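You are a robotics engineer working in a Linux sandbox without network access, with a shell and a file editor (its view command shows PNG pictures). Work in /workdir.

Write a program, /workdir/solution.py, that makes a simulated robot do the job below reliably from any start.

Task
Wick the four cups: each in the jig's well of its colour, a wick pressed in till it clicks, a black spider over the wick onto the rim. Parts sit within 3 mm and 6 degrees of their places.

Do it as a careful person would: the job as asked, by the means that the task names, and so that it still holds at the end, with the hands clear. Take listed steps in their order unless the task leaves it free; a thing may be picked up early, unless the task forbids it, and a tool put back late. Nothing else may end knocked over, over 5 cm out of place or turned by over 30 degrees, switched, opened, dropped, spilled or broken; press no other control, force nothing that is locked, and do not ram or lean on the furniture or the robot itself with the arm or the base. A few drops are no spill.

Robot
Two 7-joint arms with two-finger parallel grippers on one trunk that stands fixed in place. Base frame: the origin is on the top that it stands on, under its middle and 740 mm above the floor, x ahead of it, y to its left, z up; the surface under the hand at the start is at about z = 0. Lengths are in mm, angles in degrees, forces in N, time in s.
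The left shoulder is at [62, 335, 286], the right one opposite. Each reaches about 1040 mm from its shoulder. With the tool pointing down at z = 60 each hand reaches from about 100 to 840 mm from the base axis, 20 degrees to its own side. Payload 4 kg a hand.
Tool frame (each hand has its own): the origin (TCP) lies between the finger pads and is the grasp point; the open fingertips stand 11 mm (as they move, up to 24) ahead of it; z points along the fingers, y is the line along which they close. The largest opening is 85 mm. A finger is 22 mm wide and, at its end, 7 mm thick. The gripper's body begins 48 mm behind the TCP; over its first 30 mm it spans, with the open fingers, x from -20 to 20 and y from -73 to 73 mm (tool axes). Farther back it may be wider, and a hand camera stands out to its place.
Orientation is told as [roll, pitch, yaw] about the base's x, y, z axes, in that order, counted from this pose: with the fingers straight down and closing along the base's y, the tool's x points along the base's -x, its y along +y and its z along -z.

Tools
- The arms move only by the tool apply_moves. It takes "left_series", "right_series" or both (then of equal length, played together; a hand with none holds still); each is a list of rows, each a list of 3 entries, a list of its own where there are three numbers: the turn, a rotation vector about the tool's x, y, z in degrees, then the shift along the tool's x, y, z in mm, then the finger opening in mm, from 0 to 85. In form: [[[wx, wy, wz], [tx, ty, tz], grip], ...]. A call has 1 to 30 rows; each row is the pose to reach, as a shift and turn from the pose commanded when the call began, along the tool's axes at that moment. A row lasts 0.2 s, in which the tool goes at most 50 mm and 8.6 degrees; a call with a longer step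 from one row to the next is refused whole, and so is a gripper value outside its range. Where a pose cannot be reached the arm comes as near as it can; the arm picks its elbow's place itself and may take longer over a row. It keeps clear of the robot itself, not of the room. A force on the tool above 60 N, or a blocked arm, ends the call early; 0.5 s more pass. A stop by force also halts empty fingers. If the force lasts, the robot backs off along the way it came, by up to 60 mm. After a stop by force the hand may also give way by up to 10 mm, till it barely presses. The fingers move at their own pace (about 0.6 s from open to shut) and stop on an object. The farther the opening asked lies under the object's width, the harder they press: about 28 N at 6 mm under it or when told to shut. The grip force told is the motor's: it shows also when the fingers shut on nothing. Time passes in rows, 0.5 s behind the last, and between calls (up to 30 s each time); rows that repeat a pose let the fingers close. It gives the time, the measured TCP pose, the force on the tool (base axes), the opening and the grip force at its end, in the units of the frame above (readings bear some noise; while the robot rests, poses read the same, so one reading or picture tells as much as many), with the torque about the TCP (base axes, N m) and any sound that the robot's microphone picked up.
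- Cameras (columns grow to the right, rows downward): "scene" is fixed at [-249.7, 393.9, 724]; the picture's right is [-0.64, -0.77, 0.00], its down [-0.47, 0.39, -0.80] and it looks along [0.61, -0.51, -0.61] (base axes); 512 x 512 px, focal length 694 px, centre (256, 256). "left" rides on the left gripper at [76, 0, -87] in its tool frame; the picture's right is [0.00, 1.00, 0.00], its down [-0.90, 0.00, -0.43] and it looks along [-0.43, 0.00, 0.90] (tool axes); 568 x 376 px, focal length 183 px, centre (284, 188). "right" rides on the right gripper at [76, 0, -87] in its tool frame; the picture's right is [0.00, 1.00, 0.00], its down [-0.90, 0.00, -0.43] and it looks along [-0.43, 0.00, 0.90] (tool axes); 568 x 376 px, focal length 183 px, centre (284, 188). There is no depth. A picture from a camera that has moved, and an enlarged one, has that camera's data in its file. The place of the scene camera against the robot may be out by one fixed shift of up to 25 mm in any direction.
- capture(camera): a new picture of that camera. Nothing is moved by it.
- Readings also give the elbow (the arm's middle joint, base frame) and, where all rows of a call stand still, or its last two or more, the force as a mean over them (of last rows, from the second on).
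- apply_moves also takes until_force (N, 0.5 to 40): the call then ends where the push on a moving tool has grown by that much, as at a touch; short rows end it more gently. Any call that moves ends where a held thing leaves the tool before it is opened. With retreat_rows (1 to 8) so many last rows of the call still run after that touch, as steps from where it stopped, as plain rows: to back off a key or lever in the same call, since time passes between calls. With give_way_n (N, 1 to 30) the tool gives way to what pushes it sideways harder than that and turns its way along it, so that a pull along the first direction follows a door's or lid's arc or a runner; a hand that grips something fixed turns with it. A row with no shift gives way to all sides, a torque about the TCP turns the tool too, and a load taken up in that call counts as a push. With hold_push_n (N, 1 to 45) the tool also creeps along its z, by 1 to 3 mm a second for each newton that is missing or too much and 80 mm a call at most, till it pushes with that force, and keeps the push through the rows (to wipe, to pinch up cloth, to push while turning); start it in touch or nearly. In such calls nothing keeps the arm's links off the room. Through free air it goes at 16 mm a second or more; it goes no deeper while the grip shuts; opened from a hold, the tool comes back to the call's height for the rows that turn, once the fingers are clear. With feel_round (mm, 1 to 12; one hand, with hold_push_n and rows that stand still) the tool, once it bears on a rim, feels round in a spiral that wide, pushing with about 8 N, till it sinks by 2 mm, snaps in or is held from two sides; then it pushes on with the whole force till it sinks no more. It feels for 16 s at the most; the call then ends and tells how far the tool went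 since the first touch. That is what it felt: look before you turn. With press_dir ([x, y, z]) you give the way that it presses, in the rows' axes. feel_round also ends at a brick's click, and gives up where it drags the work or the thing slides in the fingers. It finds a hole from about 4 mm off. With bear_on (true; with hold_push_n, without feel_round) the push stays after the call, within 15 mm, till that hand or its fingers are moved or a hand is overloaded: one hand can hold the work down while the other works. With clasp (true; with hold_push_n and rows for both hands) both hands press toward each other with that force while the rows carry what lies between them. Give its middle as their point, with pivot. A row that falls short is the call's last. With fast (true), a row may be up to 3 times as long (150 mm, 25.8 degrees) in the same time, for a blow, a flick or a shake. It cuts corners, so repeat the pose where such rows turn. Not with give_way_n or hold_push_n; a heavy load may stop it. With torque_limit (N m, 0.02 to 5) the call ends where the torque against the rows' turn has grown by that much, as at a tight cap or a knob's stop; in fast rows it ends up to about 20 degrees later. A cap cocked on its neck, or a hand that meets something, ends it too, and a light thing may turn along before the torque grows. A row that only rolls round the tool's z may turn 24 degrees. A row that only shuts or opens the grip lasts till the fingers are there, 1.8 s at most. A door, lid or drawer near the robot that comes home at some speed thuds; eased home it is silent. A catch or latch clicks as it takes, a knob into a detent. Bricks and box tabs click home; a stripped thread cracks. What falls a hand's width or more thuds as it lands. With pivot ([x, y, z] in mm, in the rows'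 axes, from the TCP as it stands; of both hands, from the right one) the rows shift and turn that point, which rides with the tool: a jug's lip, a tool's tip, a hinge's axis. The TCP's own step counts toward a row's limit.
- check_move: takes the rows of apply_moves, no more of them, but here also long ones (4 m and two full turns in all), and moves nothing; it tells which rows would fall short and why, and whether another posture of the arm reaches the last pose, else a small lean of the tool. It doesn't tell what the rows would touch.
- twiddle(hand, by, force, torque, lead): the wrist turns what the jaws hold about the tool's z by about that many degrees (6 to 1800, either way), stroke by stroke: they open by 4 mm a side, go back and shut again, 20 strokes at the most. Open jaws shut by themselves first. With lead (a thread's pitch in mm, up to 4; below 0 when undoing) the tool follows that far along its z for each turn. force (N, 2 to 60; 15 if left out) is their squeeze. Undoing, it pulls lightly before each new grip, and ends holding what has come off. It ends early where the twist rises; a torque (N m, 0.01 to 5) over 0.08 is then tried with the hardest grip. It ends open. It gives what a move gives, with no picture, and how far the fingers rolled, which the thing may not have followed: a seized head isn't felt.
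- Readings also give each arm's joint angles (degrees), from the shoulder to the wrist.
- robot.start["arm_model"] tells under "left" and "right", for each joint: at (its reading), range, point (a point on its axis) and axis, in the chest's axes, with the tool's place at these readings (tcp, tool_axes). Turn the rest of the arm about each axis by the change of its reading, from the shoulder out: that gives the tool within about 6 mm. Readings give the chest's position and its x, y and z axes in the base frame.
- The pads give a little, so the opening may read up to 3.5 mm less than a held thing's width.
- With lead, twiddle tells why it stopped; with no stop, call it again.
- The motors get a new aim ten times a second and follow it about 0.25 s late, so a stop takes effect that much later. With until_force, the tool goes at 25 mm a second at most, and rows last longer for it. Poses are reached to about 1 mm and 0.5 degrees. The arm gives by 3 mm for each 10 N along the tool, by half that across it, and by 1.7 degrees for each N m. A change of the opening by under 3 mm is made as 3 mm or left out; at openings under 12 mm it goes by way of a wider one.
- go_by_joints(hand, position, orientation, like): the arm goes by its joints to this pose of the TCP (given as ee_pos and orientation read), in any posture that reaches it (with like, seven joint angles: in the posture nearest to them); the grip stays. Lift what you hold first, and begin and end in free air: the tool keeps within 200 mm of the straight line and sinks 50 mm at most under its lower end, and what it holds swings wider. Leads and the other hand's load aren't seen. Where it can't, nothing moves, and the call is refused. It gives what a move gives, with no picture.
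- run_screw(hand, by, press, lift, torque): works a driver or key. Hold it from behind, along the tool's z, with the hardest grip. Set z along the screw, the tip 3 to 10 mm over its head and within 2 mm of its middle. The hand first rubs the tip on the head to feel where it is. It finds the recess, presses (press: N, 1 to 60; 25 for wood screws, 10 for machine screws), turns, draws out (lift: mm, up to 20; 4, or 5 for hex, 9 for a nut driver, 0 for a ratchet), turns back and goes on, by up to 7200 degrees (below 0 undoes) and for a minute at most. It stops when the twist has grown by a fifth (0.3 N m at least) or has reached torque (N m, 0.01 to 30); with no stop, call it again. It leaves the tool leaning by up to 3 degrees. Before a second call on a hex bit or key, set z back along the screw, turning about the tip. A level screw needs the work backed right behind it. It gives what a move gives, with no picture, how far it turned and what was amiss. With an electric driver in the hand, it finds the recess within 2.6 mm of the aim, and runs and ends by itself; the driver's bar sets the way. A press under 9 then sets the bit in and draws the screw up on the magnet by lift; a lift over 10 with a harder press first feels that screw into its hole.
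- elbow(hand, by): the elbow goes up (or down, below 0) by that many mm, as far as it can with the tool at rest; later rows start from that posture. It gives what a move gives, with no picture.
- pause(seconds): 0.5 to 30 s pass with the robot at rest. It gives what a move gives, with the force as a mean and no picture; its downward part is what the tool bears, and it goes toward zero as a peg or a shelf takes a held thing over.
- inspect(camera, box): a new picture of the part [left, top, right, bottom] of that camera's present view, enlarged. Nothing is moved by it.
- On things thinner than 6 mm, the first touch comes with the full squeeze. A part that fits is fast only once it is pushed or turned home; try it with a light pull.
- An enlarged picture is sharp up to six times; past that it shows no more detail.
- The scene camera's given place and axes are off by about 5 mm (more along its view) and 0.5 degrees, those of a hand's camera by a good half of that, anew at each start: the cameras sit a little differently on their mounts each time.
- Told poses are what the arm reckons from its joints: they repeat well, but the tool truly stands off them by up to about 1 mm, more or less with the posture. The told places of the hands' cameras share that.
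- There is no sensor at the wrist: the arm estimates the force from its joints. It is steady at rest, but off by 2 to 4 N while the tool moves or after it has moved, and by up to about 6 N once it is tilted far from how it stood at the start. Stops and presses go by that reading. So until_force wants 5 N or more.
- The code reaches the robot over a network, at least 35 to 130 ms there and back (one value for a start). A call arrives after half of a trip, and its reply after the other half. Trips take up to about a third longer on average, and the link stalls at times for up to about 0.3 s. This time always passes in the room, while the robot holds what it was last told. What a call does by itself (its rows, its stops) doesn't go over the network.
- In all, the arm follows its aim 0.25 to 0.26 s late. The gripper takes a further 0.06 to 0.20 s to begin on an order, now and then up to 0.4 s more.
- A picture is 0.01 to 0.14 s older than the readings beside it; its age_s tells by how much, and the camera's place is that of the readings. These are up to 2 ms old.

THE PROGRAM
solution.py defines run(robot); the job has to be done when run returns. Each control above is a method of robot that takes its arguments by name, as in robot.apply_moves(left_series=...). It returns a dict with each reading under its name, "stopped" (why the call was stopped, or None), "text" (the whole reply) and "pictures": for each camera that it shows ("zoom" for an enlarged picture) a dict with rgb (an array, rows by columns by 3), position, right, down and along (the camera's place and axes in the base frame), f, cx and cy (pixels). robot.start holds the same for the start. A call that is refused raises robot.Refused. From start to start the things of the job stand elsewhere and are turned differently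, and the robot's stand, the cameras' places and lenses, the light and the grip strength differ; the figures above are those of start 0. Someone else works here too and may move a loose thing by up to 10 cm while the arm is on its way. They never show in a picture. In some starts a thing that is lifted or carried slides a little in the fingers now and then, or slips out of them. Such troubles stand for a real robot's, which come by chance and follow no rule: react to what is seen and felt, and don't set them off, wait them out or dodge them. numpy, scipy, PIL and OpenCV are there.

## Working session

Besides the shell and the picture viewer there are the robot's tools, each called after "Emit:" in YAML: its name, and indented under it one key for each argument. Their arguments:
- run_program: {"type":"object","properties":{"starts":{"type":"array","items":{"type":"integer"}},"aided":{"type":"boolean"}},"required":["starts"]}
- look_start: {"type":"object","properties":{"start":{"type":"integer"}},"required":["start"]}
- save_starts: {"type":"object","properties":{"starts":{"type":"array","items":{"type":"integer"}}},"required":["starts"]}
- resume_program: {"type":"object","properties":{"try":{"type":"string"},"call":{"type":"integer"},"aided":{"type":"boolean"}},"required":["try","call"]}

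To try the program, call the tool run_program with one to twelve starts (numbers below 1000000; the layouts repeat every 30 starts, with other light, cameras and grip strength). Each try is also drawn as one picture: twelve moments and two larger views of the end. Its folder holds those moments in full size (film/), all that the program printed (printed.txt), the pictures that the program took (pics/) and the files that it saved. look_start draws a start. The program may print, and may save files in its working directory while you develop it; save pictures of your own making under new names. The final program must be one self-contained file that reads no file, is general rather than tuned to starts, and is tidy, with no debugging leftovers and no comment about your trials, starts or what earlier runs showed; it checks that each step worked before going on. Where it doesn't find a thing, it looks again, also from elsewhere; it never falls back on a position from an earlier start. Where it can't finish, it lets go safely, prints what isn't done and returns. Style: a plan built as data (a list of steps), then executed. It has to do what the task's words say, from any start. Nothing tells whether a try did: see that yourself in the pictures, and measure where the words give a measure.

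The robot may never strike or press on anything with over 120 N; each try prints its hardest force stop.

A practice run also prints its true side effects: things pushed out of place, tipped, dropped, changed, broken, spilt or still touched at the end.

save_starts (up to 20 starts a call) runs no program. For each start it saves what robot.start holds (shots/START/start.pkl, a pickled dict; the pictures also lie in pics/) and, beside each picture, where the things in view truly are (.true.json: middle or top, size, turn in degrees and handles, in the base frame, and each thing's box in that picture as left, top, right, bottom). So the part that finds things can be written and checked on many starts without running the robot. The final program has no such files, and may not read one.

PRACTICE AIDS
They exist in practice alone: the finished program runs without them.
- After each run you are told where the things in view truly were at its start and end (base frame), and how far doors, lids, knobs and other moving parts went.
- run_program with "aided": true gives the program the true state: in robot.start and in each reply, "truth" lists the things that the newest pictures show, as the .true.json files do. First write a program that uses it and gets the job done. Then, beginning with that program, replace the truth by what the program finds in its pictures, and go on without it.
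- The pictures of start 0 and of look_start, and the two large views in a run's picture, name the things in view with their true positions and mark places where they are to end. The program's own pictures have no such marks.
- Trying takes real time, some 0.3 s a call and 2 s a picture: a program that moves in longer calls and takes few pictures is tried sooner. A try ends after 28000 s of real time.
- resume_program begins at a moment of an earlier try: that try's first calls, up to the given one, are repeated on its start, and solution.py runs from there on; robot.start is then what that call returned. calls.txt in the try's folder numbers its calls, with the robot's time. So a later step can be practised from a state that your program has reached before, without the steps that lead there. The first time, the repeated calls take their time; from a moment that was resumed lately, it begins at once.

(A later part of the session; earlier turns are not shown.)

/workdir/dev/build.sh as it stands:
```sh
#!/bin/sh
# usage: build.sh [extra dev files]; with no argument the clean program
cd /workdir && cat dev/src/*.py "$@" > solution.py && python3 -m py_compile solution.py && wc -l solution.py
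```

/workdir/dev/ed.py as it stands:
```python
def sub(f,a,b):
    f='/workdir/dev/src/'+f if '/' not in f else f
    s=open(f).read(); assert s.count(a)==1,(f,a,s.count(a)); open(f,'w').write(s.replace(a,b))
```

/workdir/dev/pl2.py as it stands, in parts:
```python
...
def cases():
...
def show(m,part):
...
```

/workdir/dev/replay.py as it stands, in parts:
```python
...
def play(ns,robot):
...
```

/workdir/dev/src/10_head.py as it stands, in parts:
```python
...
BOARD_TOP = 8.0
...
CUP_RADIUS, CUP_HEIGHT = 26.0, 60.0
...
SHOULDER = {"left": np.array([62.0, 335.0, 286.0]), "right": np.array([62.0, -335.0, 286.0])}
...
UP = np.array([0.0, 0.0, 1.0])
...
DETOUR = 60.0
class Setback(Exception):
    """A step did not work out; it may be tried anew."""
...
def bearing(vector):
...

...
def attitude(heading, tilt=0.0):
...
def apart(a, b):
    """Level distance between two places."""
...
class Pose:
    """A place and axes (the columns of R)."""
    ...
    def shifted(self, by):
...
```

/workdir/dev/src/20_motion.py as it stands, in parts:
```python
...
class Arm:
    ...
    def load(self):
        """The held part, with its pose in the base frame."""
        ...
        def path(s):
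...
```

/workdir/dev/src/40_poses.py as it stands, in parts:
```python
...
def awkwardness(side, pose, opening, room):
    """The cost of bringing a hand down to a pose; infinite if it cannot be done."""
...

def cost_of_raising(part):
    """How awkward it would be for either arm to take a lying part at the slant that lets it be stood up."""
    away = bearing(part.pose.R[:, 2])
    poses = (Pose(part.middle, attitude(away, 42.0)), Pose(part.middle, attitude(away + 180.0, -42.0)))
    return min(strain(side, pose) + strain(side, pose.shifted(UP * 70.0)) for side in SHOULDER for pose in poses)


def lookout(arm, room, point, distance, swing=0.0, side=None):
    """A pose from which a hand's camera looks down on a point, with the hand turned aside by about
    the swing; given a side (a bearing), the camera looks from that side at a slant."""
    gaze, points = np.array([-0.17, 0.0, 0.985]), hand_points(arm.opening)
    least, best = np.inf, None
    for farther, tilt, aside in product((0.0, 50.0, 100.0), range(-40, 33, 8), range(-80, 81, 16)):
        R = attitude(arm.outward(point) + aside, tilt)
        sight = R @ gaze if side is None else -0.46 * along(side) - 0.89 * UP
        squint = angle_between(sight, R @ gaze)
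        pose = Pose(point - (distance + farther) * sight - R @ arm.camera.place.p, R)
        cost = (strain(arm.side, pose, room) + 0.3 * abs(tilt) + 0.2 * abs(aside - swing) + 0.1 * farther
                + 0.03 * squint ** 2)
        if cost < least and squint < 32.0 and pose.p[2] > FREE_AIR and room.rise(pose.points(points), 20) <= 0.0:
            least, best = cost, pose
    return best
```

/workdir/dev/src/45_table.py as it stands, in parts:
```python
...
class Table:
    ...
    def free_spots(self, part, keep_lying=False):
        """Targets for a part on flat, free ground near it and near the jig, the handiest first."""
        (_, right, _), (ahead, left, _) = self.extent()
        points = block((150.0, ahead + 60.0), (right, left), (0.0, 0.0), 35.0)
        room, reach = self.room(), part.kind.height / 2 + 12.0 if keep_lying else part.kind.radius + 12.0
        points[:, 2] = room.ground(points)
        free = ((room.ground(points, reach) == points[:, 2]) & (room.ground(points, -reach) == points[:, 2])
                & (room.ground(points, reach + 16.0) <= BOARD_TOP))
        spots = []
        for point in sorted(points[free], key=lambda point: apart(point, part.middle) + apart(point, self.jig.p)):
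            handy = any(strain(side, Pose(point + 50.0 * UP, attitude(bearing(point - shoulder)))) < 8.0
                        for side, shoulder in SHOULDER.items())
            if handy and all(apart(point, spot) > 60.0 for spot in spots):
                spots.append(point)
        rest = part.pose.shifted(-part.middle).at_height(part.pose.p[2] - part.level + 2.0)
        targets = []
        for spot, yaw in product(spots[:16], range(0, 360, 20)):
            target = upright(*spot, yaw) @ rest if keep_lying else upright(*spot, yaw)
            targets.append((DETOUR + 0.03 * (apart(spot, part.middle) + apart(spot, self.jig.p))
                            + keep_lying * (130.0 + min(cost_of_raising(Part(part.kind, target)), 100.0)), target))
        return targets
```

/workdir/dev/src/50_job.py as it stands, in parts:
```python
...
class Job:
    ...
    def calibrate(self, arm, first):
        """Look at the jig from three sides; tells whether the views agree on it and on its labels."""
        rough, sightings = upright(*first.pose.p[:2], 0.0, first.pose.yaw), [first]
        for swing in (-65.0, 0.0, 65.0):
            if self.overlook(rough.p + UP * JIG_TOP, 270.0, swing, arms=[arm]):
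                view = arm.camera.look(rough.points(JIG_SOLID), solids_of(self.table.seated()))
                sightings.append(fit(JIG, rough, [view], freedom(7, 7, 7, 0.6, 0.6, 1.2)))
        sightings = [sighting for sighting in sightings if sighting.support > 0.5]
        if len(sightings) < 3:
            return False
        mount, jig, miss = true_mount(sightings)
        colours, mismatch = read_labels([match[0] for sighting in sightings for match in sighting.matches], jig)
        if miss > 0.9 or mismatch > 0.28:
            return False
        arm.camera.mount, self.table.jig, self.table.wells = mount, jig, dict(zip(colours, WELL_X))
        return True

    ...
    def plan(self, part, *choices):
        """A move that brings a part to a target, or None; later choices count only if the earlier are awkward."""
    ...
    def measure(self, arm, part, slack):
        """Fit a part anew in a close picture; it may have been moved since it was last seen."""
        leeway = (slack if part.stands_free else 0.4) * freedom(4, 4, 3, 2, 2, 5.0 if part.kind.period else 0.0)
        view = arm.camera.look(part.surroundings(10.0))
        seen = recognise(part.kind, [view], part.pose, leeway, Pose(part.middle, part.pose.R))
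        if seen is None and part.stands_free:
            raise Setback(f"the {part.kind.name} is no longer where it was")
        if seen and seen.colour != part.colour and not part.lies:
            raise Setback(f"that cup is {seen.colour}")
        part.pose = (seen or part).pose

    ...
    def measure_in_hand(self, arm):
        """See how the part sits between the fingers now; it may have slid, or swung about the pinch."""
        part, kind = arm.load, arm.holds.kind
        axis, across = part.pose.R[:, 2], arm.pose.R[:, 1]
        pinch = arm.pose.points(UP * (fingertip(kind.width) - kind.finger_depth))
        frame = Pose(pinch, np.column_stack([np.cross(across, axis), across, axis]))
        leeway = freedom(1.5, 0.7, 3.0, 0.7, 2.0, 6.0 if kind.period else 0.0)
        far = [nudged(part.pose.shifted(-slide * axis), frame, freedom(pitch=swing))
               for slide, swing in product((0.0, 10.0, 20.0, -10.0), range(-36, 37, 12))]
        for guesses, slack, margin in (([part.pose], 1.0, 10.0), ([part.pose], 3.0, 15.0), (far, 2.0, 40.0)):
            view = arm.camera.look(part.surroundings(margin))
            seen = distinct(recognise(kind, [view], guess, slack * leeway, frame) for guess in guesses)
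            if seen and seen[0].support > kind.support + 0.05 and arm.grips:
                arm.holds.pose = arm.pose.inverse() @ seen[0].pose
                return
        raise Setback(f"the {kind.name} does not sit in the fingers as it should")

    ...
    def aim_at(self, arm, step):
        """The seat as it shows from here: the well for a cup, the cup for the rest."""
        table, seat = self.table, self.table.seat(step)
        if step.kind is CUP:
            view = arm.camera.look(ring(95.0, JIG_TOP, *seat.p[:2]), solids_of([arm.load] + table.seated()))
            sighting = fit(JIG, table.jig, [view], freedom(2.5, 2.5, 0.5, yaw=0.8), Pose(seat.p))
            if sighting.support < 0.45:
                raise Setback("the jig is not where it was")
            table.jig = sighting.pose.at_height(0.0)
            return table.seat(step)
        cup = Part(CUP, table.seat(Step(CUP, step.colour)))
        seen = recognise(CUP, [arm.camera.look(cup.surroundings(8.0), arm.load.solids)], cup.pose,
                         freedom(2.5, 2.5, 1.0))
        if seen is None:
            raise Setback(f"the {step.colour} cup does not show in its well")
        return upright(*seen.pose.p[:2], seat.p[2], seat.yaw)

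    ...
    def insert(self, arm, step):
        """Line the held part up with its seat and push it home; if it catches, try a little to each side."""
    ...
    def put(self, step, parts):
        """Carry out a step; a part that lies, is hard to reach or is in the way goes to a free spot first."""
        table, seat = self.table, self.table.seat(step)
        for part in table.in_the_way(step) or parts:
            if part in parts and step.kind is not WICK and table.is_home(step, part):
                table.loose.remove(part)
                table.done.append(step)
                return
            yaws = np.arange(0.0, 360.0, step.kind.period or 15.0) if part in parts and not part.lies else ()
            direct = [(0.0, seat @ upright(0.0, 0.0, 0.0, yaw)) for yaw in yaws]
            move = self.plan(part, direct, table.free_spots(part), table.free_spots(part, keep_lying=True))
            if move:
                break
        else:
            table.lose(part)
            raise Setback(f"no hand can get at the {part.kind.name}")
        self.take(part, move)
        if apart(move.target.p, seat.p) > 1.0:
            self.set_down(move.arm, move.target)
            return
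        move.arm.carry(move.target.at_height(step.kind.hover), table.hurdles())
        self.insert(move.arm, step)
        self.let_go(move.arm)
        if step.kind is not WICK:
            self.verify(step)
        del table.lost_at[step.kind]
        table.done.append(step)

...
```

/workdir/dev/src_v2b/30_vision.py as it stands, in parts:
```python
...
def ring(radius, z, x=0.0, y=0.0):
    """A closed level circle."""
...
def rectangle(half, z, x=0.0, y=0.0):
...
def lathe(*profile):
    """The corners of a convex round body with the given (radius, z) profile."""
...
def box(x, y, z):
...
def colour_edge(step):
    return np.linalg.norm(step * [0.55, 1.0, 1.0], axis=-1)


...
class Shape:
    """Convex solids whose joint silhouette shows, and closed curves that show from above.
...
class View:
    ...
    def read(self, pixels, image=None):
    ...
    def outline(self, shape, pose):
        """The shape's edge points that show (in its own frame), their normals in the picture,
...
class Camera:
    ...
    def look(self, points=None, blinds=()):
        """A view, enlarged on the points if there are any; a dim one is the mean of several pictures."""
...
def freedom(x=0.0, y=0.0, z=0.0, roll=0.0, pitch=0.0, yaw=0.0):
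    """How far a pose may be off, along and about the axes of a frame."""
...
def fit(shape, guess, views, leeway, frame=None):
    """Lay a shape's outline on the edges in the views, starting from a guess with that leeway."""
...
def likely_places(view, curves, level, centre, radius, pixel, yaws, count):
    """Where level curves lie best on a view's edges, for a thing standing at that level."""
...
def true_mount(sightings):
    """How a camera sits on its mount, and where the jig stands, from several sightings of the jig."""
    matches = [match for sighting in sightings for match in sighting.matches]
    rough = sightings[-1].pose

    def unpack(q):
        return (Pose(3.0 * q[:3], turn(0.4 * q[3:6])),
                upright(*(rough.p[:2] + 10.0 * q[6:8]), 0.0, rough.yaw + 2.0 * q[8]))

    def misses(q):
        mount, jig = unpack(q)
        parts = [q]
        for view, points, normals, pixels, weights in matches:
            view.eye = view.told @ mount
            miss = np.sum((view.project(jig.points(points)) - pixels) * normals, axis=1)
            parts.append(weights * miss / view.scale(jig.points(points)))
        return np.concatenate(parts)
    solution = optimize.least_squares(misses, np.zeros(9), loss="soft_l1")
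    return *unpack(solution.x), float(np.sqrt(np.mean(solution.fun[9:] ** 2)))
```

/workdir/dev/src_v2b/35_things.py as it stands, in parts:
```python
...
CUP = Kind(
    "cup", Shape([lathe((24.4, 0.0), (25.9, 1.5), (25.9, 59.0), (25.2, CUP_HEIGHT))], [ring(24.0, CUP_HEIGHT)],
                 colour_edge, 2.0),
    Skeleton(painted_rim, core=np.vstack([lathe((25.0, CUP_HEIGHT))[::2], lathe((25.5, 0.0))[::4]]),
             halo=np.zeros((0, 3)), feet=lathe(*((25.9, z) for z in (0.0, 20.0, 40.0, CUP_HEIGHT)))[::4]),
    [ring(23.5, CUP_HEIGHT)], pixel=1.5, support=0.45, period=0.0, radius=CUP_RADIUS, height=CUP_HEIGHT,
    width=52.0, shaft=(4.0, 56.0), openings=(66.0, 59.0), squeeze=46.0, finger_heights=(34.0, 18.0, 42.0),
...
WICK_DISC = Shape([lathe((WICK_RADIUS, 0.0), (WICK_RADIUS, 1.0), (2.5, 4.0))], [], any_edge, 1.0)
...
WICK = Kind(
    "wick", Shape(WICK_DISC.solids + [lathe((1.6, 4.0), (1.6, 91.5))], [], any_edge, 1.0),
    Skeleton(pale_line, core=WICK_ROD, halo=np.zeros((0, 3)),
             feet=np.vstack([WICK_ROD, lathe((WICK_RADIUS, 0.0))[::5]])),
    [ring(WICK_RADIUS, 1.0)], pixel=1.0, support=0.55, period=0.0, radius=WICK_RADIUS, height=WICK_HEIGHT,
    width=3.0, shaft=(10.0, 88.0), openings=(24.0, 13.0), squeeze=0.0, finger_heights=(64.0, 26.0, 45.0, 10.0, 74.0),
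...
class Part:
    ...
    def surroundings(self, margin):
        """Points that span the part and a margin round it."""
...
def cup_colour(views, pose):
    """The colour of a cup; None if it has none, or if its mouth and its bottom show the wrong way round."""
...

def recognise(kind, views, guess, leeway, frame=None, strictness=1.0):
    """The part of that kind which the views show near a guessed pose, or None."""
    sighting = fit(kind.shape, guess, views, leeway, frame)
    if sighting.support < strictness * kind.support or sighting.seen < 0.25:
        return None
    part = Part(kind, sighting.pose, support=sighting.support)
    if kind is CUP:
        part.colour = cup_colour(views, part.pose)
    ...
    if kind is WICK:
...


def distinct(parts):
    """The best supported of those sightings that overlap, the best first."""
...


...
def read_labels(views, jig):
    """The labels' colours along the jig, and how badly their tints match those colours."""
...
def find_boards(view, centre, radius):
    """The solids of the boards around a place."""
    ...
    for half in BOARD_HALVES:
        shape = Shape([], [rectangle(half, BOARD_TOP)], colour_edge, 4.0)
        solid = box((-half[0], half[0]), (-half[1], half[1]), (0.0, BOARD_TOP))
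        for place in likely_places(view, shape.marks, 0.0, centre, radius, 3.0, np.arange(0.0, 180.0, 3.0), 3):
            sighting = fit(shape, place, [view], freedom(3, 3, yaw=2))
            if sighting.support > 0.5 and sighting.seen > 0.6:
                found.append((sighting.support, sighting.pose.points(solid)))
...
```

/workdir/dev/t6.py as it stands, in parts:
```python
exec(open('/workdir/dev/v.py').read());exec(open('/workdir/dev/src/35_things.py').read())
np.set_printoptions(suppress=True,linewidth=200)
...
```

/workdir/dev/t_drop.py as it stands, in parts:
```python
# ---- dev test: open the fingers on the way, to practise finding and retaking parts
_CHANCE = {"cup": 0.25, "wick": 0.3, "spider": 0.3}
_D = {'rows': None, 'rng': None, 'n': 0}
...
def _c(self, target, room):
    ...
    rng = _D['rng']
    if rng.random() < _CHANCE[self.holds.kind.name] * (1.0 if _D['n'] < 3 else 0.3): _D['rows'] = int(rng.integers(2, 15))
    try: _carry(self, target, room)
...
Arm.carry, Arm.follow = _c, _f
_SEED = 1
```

```bash
cd /workdir; cat > /tmp/e3.py <<'EOF'
exec(open('/workdir/dev/ed.py').read())
sub('30_vision.py','step * [0.55, 1.0, 1.0]','step * [0.7, 1.8, 1.8]')
sub('35_things.py','''    "cup", Shape([lathe((24.4, 0.0), (25.9, 1.5), (25.9, 59.0), (25.2, CUP_HEIGHT))], [ring(24.0, CUP_HEIGHT)],
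                 colour_edge, 2.0),''','''    "cup", Shape([lathe((24.4, 0.0), (25.9, 1.5), (25.9, 59.0), (25.2, CUP_HEIGHT))],
                 [ring(24.0, CUP_HEIGHT), ring(25.9, 59.0)], colour_edge, 2.0),''')
sub('35_things.py','pixel=1.5, support=0.45','pixel=1.5, support=0.47')
s=open('/workdir/dev/src/35_things.py').read()
a=s.index('def recognise('); b=s.index('def distinct(')
s=s[:a]+'''def match(kind, views, guess, leeway, frame=None, strictness=1.0, in_view=0.25):
    """The part of that kind whose outline the views show near a guessed pose, or None."""
    sighting = fit(kind.shape, guess, views, leeway, frame)
    if 0.6 * kind.support < sighting.support < kind.support + 0.05:
        sighting = max(sighting, fit(kind.shape, sighting.pose, views, leeway, frame), key=lambda one: one.support)
    if sighting.support < strictness * kind.support or sighting.seen < in_view:
        return None
    part = Part(kind, sighting.pose, support=sighting.support)
    if kind is WICK:
        disc_support = fit(WICK_DISC, part.pose, views, freedom(0.3, 0.3)).support
        part.support = 0.7 * part.support + 0.3 * disc_support
        return part if disc_support > 0.45 * strictness ** 2 else None
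    return part


def recognise(kind, views, guess, leeway, frame=None, strictness=1.0):
    """As match; a cup has to show its colour as well."""
    part = match(kind, views, guess, leeway, frame, strictness)
    if part and kind is CUP:
        part.colour = cup_colour(views, part.pose)
        return part if part.colour else None
    return part


'''+s[b:]
open('/workdir/dev/src/35_things.py','w').write(s)
sub('30_vision.py','matches = [match for sighting in sightings for match in sighting.matches]','matches = [edges for sighting in sightings for edges in sighting.matches]')
sub('50_job.py','colours, mismatch = read_labels([match[0] for sighting in sightings for match in sighting.matches], jig)','colours, mismatch = read_labels([view for sighting in sightings for view, *_ in sighting.matches], jig)')
sub('50_job.py','''        seen = recognise(part.kind, [view], part.pose, leeway, Pose(part.middle, part.pose.R))
''','''        seen = match(part.kind, [view], part.pose, leeway, Pose(part.middle, part.pose.R))
''')
sub('50_job.py','''        if seen and seen.colour != part.colour and not part.lies:
            raise Setback(f"that cup is {seen.colour}")
''','''        if seen and part.colour and not part.lies and cup_colour([view], seen.pose) not in (None, part.colour):
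            raise Setback(f"that cup is not {part.colour}")
''')
sub('50_job.py','''            seen = distinct(recognise(kind, [view], guess, slack * leeway, frame) for guess in guesses)
''','''            in_view = min(0.25, 0.6 * view.outline(kind.shape, part.pose)[2])
            seen = distinct(match(kind, [view], guess, slack * leeway, frame, in_view=in_view) for guess in guesses)
''')
sub('50_job.py','''        seen = recognise(CUP, [arm.camera.look(cup.surroundings(8.0), arm.load.solids)], cup.pose,
                         freedom(2.5, 2.5, 1.0))
''','''        seen = match(CUP, [arm.camera.look(cup.surroundings(8.0), arm.load.solids)], cup.pose, freedom(2.5, 2.5, 1.0))
''')
sub('50_job.py','''            move = self.plan(part, direct, table.free_spots(part), table.free_spots(part, keep_lying=True))
''','''            move = (self.plan(part, direct, table.free_spots(part))
                    or self.plan(part, table.free_spots(part, keep_lying=True)))
''')
s=open('/workdir/dev/src/40_poses.py').read()
a=s.index('def cost_of_raising('); b=s.index('def lookout(')
s=s[:a]+'''def cost_of_raising(part, room):
    """How awkward it would be for either arm to take a lying part at a slant that lets it be stood up."""
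    away, grasp = bearing(part.pose.R[:, 2]), part.middle + 20.0 * UP
    poses = (Pose(grasp, attitude(away, 40.0)), Pose(grasp, attitude(away + 180.0, -40.0)))
    return min(awkwardness(side, pose, part.kind.openings[0], room) for side in SHOULDER for pose in poses)


'''+s[b:]
open('/workdir/dev/src/40_poses.py','w').write(s)
sub('45_table.py','''            targets.append((DETOUR + 0.03 * (apart(spot, part.middle) + apart(spot, self.jig.p))
                            + keep_lying * (130.0 + min(cost_of_raising(Part(part.kind, target)), 100.0)), target))
''','''            later = min(cost_of_raising(Part(part.kind, target), room), 100.0) if keep_lying else 0.0
            targets.append((DETOUR + 0.03 * (apart(spot, part.middle) + apart(spot, self.jig.p)) + later, target))
''')
EOF
python3 /tmp/e3.py; cat > /tmp/t5.py <<'EOF'
exec(open('/workdir/dev/pl2.py').read().split("if __name__")[0])
for name,j,part in cases():
    if part.kind is not WICK: continue
    t=j.table; t0=time.time(); m=j.plan(part,t.free_spots(part,True)); print(name,f'{time.time()-t0:.0f}s',show(m,part))
    if m:
        part.pose=m.target.shifted(-2*UP); print('     then',show(j.plan(part,t.free_spots(part)),part),flush=True)
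EOF
python3 /tmp/t5.py
```

```text
start25:917 1s cost97 l open24 tcp[-16.5  -4.1  34.3] from[ 561.  -67.   24. -114.   -0.] s5 roll0.00 to [ 327. -126.   12.] L95 [498. -59.  26. -22.  -0.] s0
     then cost186 r open24 tcp[-19.   -4.7  47.9] from[507.  64.  25.  35.  40.] s1 roll-0.00 to [184. 196.   8.] L0 [638.  52.  56. 122. -55.] s24
start25:1011 1s cost96 l open24 tcp[-5.4 16.2 34.3] from[501. -59.  24. -38.   0.] s1 roll0.00 to [299.  17.  12.] L95 [382. -49.  26. -68.   0.] s2
     then cost186 r open24 tcp[-6.2 18.6 47.8] from[671.  59.  25.   5.  40.] s0 roll-0.00 to [184. 196.   8.] L0 [615.  51.  56. 118. -55.] s25
start25:1099 1s cost103 l open24 tcp[-11.6  13.4  34.1] from[ 374.  -49.   24. -108.   -0.] s5 roll0.00 to [ 314. -161.   12.] L95 [527. -61.  27. -35.  -0.] s0
     then cost190 r open24 tcp[-13.   15.   47.7] from[505.  56.  25.  27.  40.] s0 roll-0.00 to [184. 196.   8.] L0 [626.  51.  56. 120. -55.] s24
start25:1439 1s cost95 l open24 tcp[-6.8 15.8 34.5] from[468. -57.  24. -39.   0.] s1 roll-0.00 to [ 349. -230.   12.] L95 [604. -61.  26. -34.   0.] s0
     then cost174 l open24 tcp[-8.5 19.7 64.8] from[457. -47.  26. -48. -32.] s13 roll-0.00 to [353.  58.   0.] L0 [598. -70.  65. -37.  63.] s1
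start11:552 1s cost203 l open13 tcp[-17.4  12.1  33.8] from[648. -54.  27. -72.  -0.] s2 roll0.26 to [386.  45.  12.] L95 [413. -30.  29. -16.  -0.] s1
     then cost173 r open24 tcp[-12.7  15.1  47.7] from[ 572.   75.   25. -119.  -40.] s26 roll0.00 to [421.   8.   0.] L0 [582.  72.  48.  58.  55.] s3
start11:638 1s cost106 l open24 tcp[17.1  7.4 34.2] from[450. -79.  24.  -6.   0.] s0 roll0.00 to [386.  44.  12.] L95 [399. -42.  28.  -3.   0.] s0
     then cost172 r open24 tcp[18.   7.7 47.8] from[ 574.   75.   25. -120.  -40.] s26 roll0.00 to [421.   8.   0.] L0 [608.  70.  48.  53.  55.] s2
start11:730 1s cost101 l open24 tcp[-13.1  11.   34.3] from[399. -41.  24.  -2.   0.] s0 roll-0.00 to [194. -83.  12.] L95 [439. -77.  26.  93.   0.] s3
     then cost185 l open24 tcp[-15.   12.6  47.8] from[ 498. -102.   25.  119.  -40.] s35 roll-0.00 to [184. 180.   0.] L0 [468. -45.  48.   5.  55.] s0
start22:578 2s cost99 r open24 tcp[ 10.3 -10.3  63.9] from[313.  53.  32.  75.   0.] s8 roll0.00 to [217. 263.  36.] L111 [554.  74.  27.  13.   0.] s0
     then cost206 l open24 tcp[  9.  -15.5  62.3] from[426. -59.  28. 152. -49.] s42 roll-0.24 to [247. 150.   0.] L0 [409.   0.  62.  40.  63.] s2
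start22:692 1s cost98 r open24 tcp[17.3 -1.2 33.8] from[519.  73.  24.  15.  -0.] s0 roll0.00 to [266. 178.  13.] L96 [571.  65.  27. 123.  -0.] s6
     then cost187 r open24 tcp[19.5 -1.4 47.5] from[709.  51.  25. 137. -40.] s36 roll0.00 to [215. 185.   0.] L0 [658.  50.  47. -54.  56.] s3
start22:849 1s cost102 r open24 tcp[ -1.1 -17.1  34.3] from[585.  65.  24.  42.   0.] s1 roll-0.00 to [169. 145.  12.] L95 [505.  74.  26. 113.   0.] s5
     then cost176 r open24 tcp[ -1.2 -19.5  47.8] from[619.  55.  25. 131. -40.] s29 roll-0.00 to [247. 219.   0.] L0 [666.  47.  48. -61.  55.] s3
```

```bash
cd /workdir; cat > /tmp/t6.py <<'EOF'
import sys; sys.path.insert(0,'/workdir/dev')
from replay import *
for run in sys.argv[1:]:
    ns,r=load(run,stop=70,own=True); fb=ns['find_boards']
    def hook(view,c,rad):
        a=fb(view,c,rad); old=ns['colour_edge']; ns['colour_edge']=lambda s:np.linalg.norm(s*[0.7,1.8,1.8],axis=-1); b=fb(view,c,rad); ns['colour_edge']=old
        print(run,sorted(x.mean(0)[:2].round().tolist() for x in a),sorted(x.mean(0)[:2].round().tolist() for x in b),flush=True); raise End
    ns['find_boards']=hook; play(ns,r)
EOF
python3 /tmp/t6.py $(ls runs | grep "^048"); sed -i 's/_SEED = 1/_SEED = 2/; s/"cup": 0.25, "wick": 0.3, "spider": 0.3/"cup": 0.15, "wick": 0.4, "spider": 0.35/; s/rng.integers(2, 15)/rng.integers(3, 19)/' dev/t_drop.py; dev/build.sh dev/debug.py dev/t_drop.py
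```

```text
048_start11 [[286.0, -294.0], [294.0, 292.0]] [[287.0, -294.0], [294.0, 290.0]]
048_start13 [[328.0, 253.0], [354.0, -344.0]] [[328.0, 251.0], [354.0, -344.0]]
048_start16 [[222.0, 383.0], [240.0, -202.0]] [[222.0, 383.0], [240.0, -202.0]]
048_start18 [[339.0, 233.0], [345.0, -348.0]] [[339.0, 232.0], [345.0, -348.0]]
048_start2 [[289.0, -203.0], [291.0, 396.0]] [[289.0, -202.0], [292.0, 395.0]]
048_start22 [[339.0, -202.0], [345.0, 396.0]] [[340.0, -202.0], [345.0, 395.0]]
048_start24 [[274.0, 287.0], [290.0, -303.0]] [[274.0, 286.0], [290.0, -303.0]]
048_start25 [[241.0, -352.0], [241.0, 235.0]] [[241.0, -352.0], [241.0, 234.0]]
048_start28 [[339.0, -301.0], [349.0, 288.0]] [[339.0, -301.0], [349.0, 286.0]]
048_start29 [[336.0, 195.0], [341.0, -401.0]] [[336.0, 194.0], [341.0, -400.0]]
048_start4 [[327.0, 388.0], [339.0, -202.0]] [[327.0, 386.0], [339.0, -202.0]]
048_start7 [[325.0, 294.0], [340.0, -301.0]] [[325.0, 293.0], [340.0, -301.0]]
1912 solution.py
```

```bash
cd /workdir; cat > /tmp/e4.py <<'EOF'
exec(open('/workdir/dev/ed.py').read())
sub('35_things.py','''        shape = Shape([], [rectangle(half, BOARD_TOP)], colour_edge, 4.0)
        solid = box((-half[0], half[0]), (-half[1], half[1]), (0.0, BOARD_TOP))
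        for place in likely_places(view, shape.marks, 0.0, centre, radius, 3.0, np.arange(0.0, 180.0, 3.0), 3):
            sighting = fit(shape, place, [view], freedom(3, 3, yaw=2))
''','''        top, solid = [rectangle(half, BOARD_TOP)], box((-half[0], half[0]), (-half[1], half[1]), (0.0, BOARD_TOP))
        for place in likely_places(view, top, 0.0, centre, radius, 3.0, np.arange(0.0, 180.0, 3.0), 3):
            sighting = fit(Shape([solid], [], colour_edge, 4.0), place, [view], freedom(3, 3, yaw=2))
''')
EOF
python3 /tmp/e4.py; cat > /tmp/t6.py <<'EOF'
import sys; sys.path.insert(0,'/workdir/dev')
from replay import *
new={}
for f in sorted(glob.glob('/workdir/dev/src/*.py')): exec(open(f).read(),globals())
import replay
for run in sys.argv[1:]:
    ns,r=replay.load(run,stop=70,own=True); fb=ns['find_boards']
    def hook(view,c,rad):
        a=fb(view,c,rad); b=find_boards(view,c,rad)
        print(run,sorted(x.mean(0)[:2].round().tolist() for x in a),sorted(x.mean(0)[:2].round().tolist() for x in b),flush=True); raise End
    ns['find_boards']=hook; play(ns,r)
EOF
python3 /tmp/t6.py $(ls runs | grep "^048")
```

```text
048_start11 [[286.0, -294.0], [294.0, 292.0]] [[286.0, -295.0], [293.0, 294.0]]
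048_start13 [[328.0, 253.0], [354.0, -344.0]] [[327.0, 254.0], [354.0, -346.0]]
048_start16 [[222.0, 383.0], [240.0, -202.0]] [[221.0, 385.0], [240.0, -203.0]]
048_start18 [[339.0, 233.0], [345.0, -348.0]] [[339.0, 236.0], [345.0, -350.0]]
048_start2 [[289.0, -203.0], [291.0, 396.0]] [[289.0, -203.0], [290.0, 397.0]]
048_start22 [[339.0, -202.0], [345.0, 396.0]] [[339.0, -202.0], [345.0, 398.0]]
048_start24 [[274.0, 287.0], [290.0, -303.0]] [[274.0, 289.0], [290.0, -304.0]]
048_start25 [[241.0, -352.0], [241.0, 235.0]] [[240.0, -353.0], [240.0, 236.0]]
048_start28 [[339.0, -301.0], [349.0, 288.0]] [[339.0, -302.0], [348.0, 290.0]]
048_start29 [[336.0, 195.0], [341.0, -401.0]] [[336.0, 196.0], [341.0, -402.0]]
048_start4 [[327.0, 388.0], [339.0, -202.0]] [[327.0, 391.0], [339.0, -202.0]]
048_start7 [[325.0, 294.0], [340.0, -301.0]] [[325.0, 297.0], [340.0, -302.0]]
```

```bash
cd /workdir; dev/build.sh dev/debug.py dev/t_drop.py
```

```text
1911 solution.py
```

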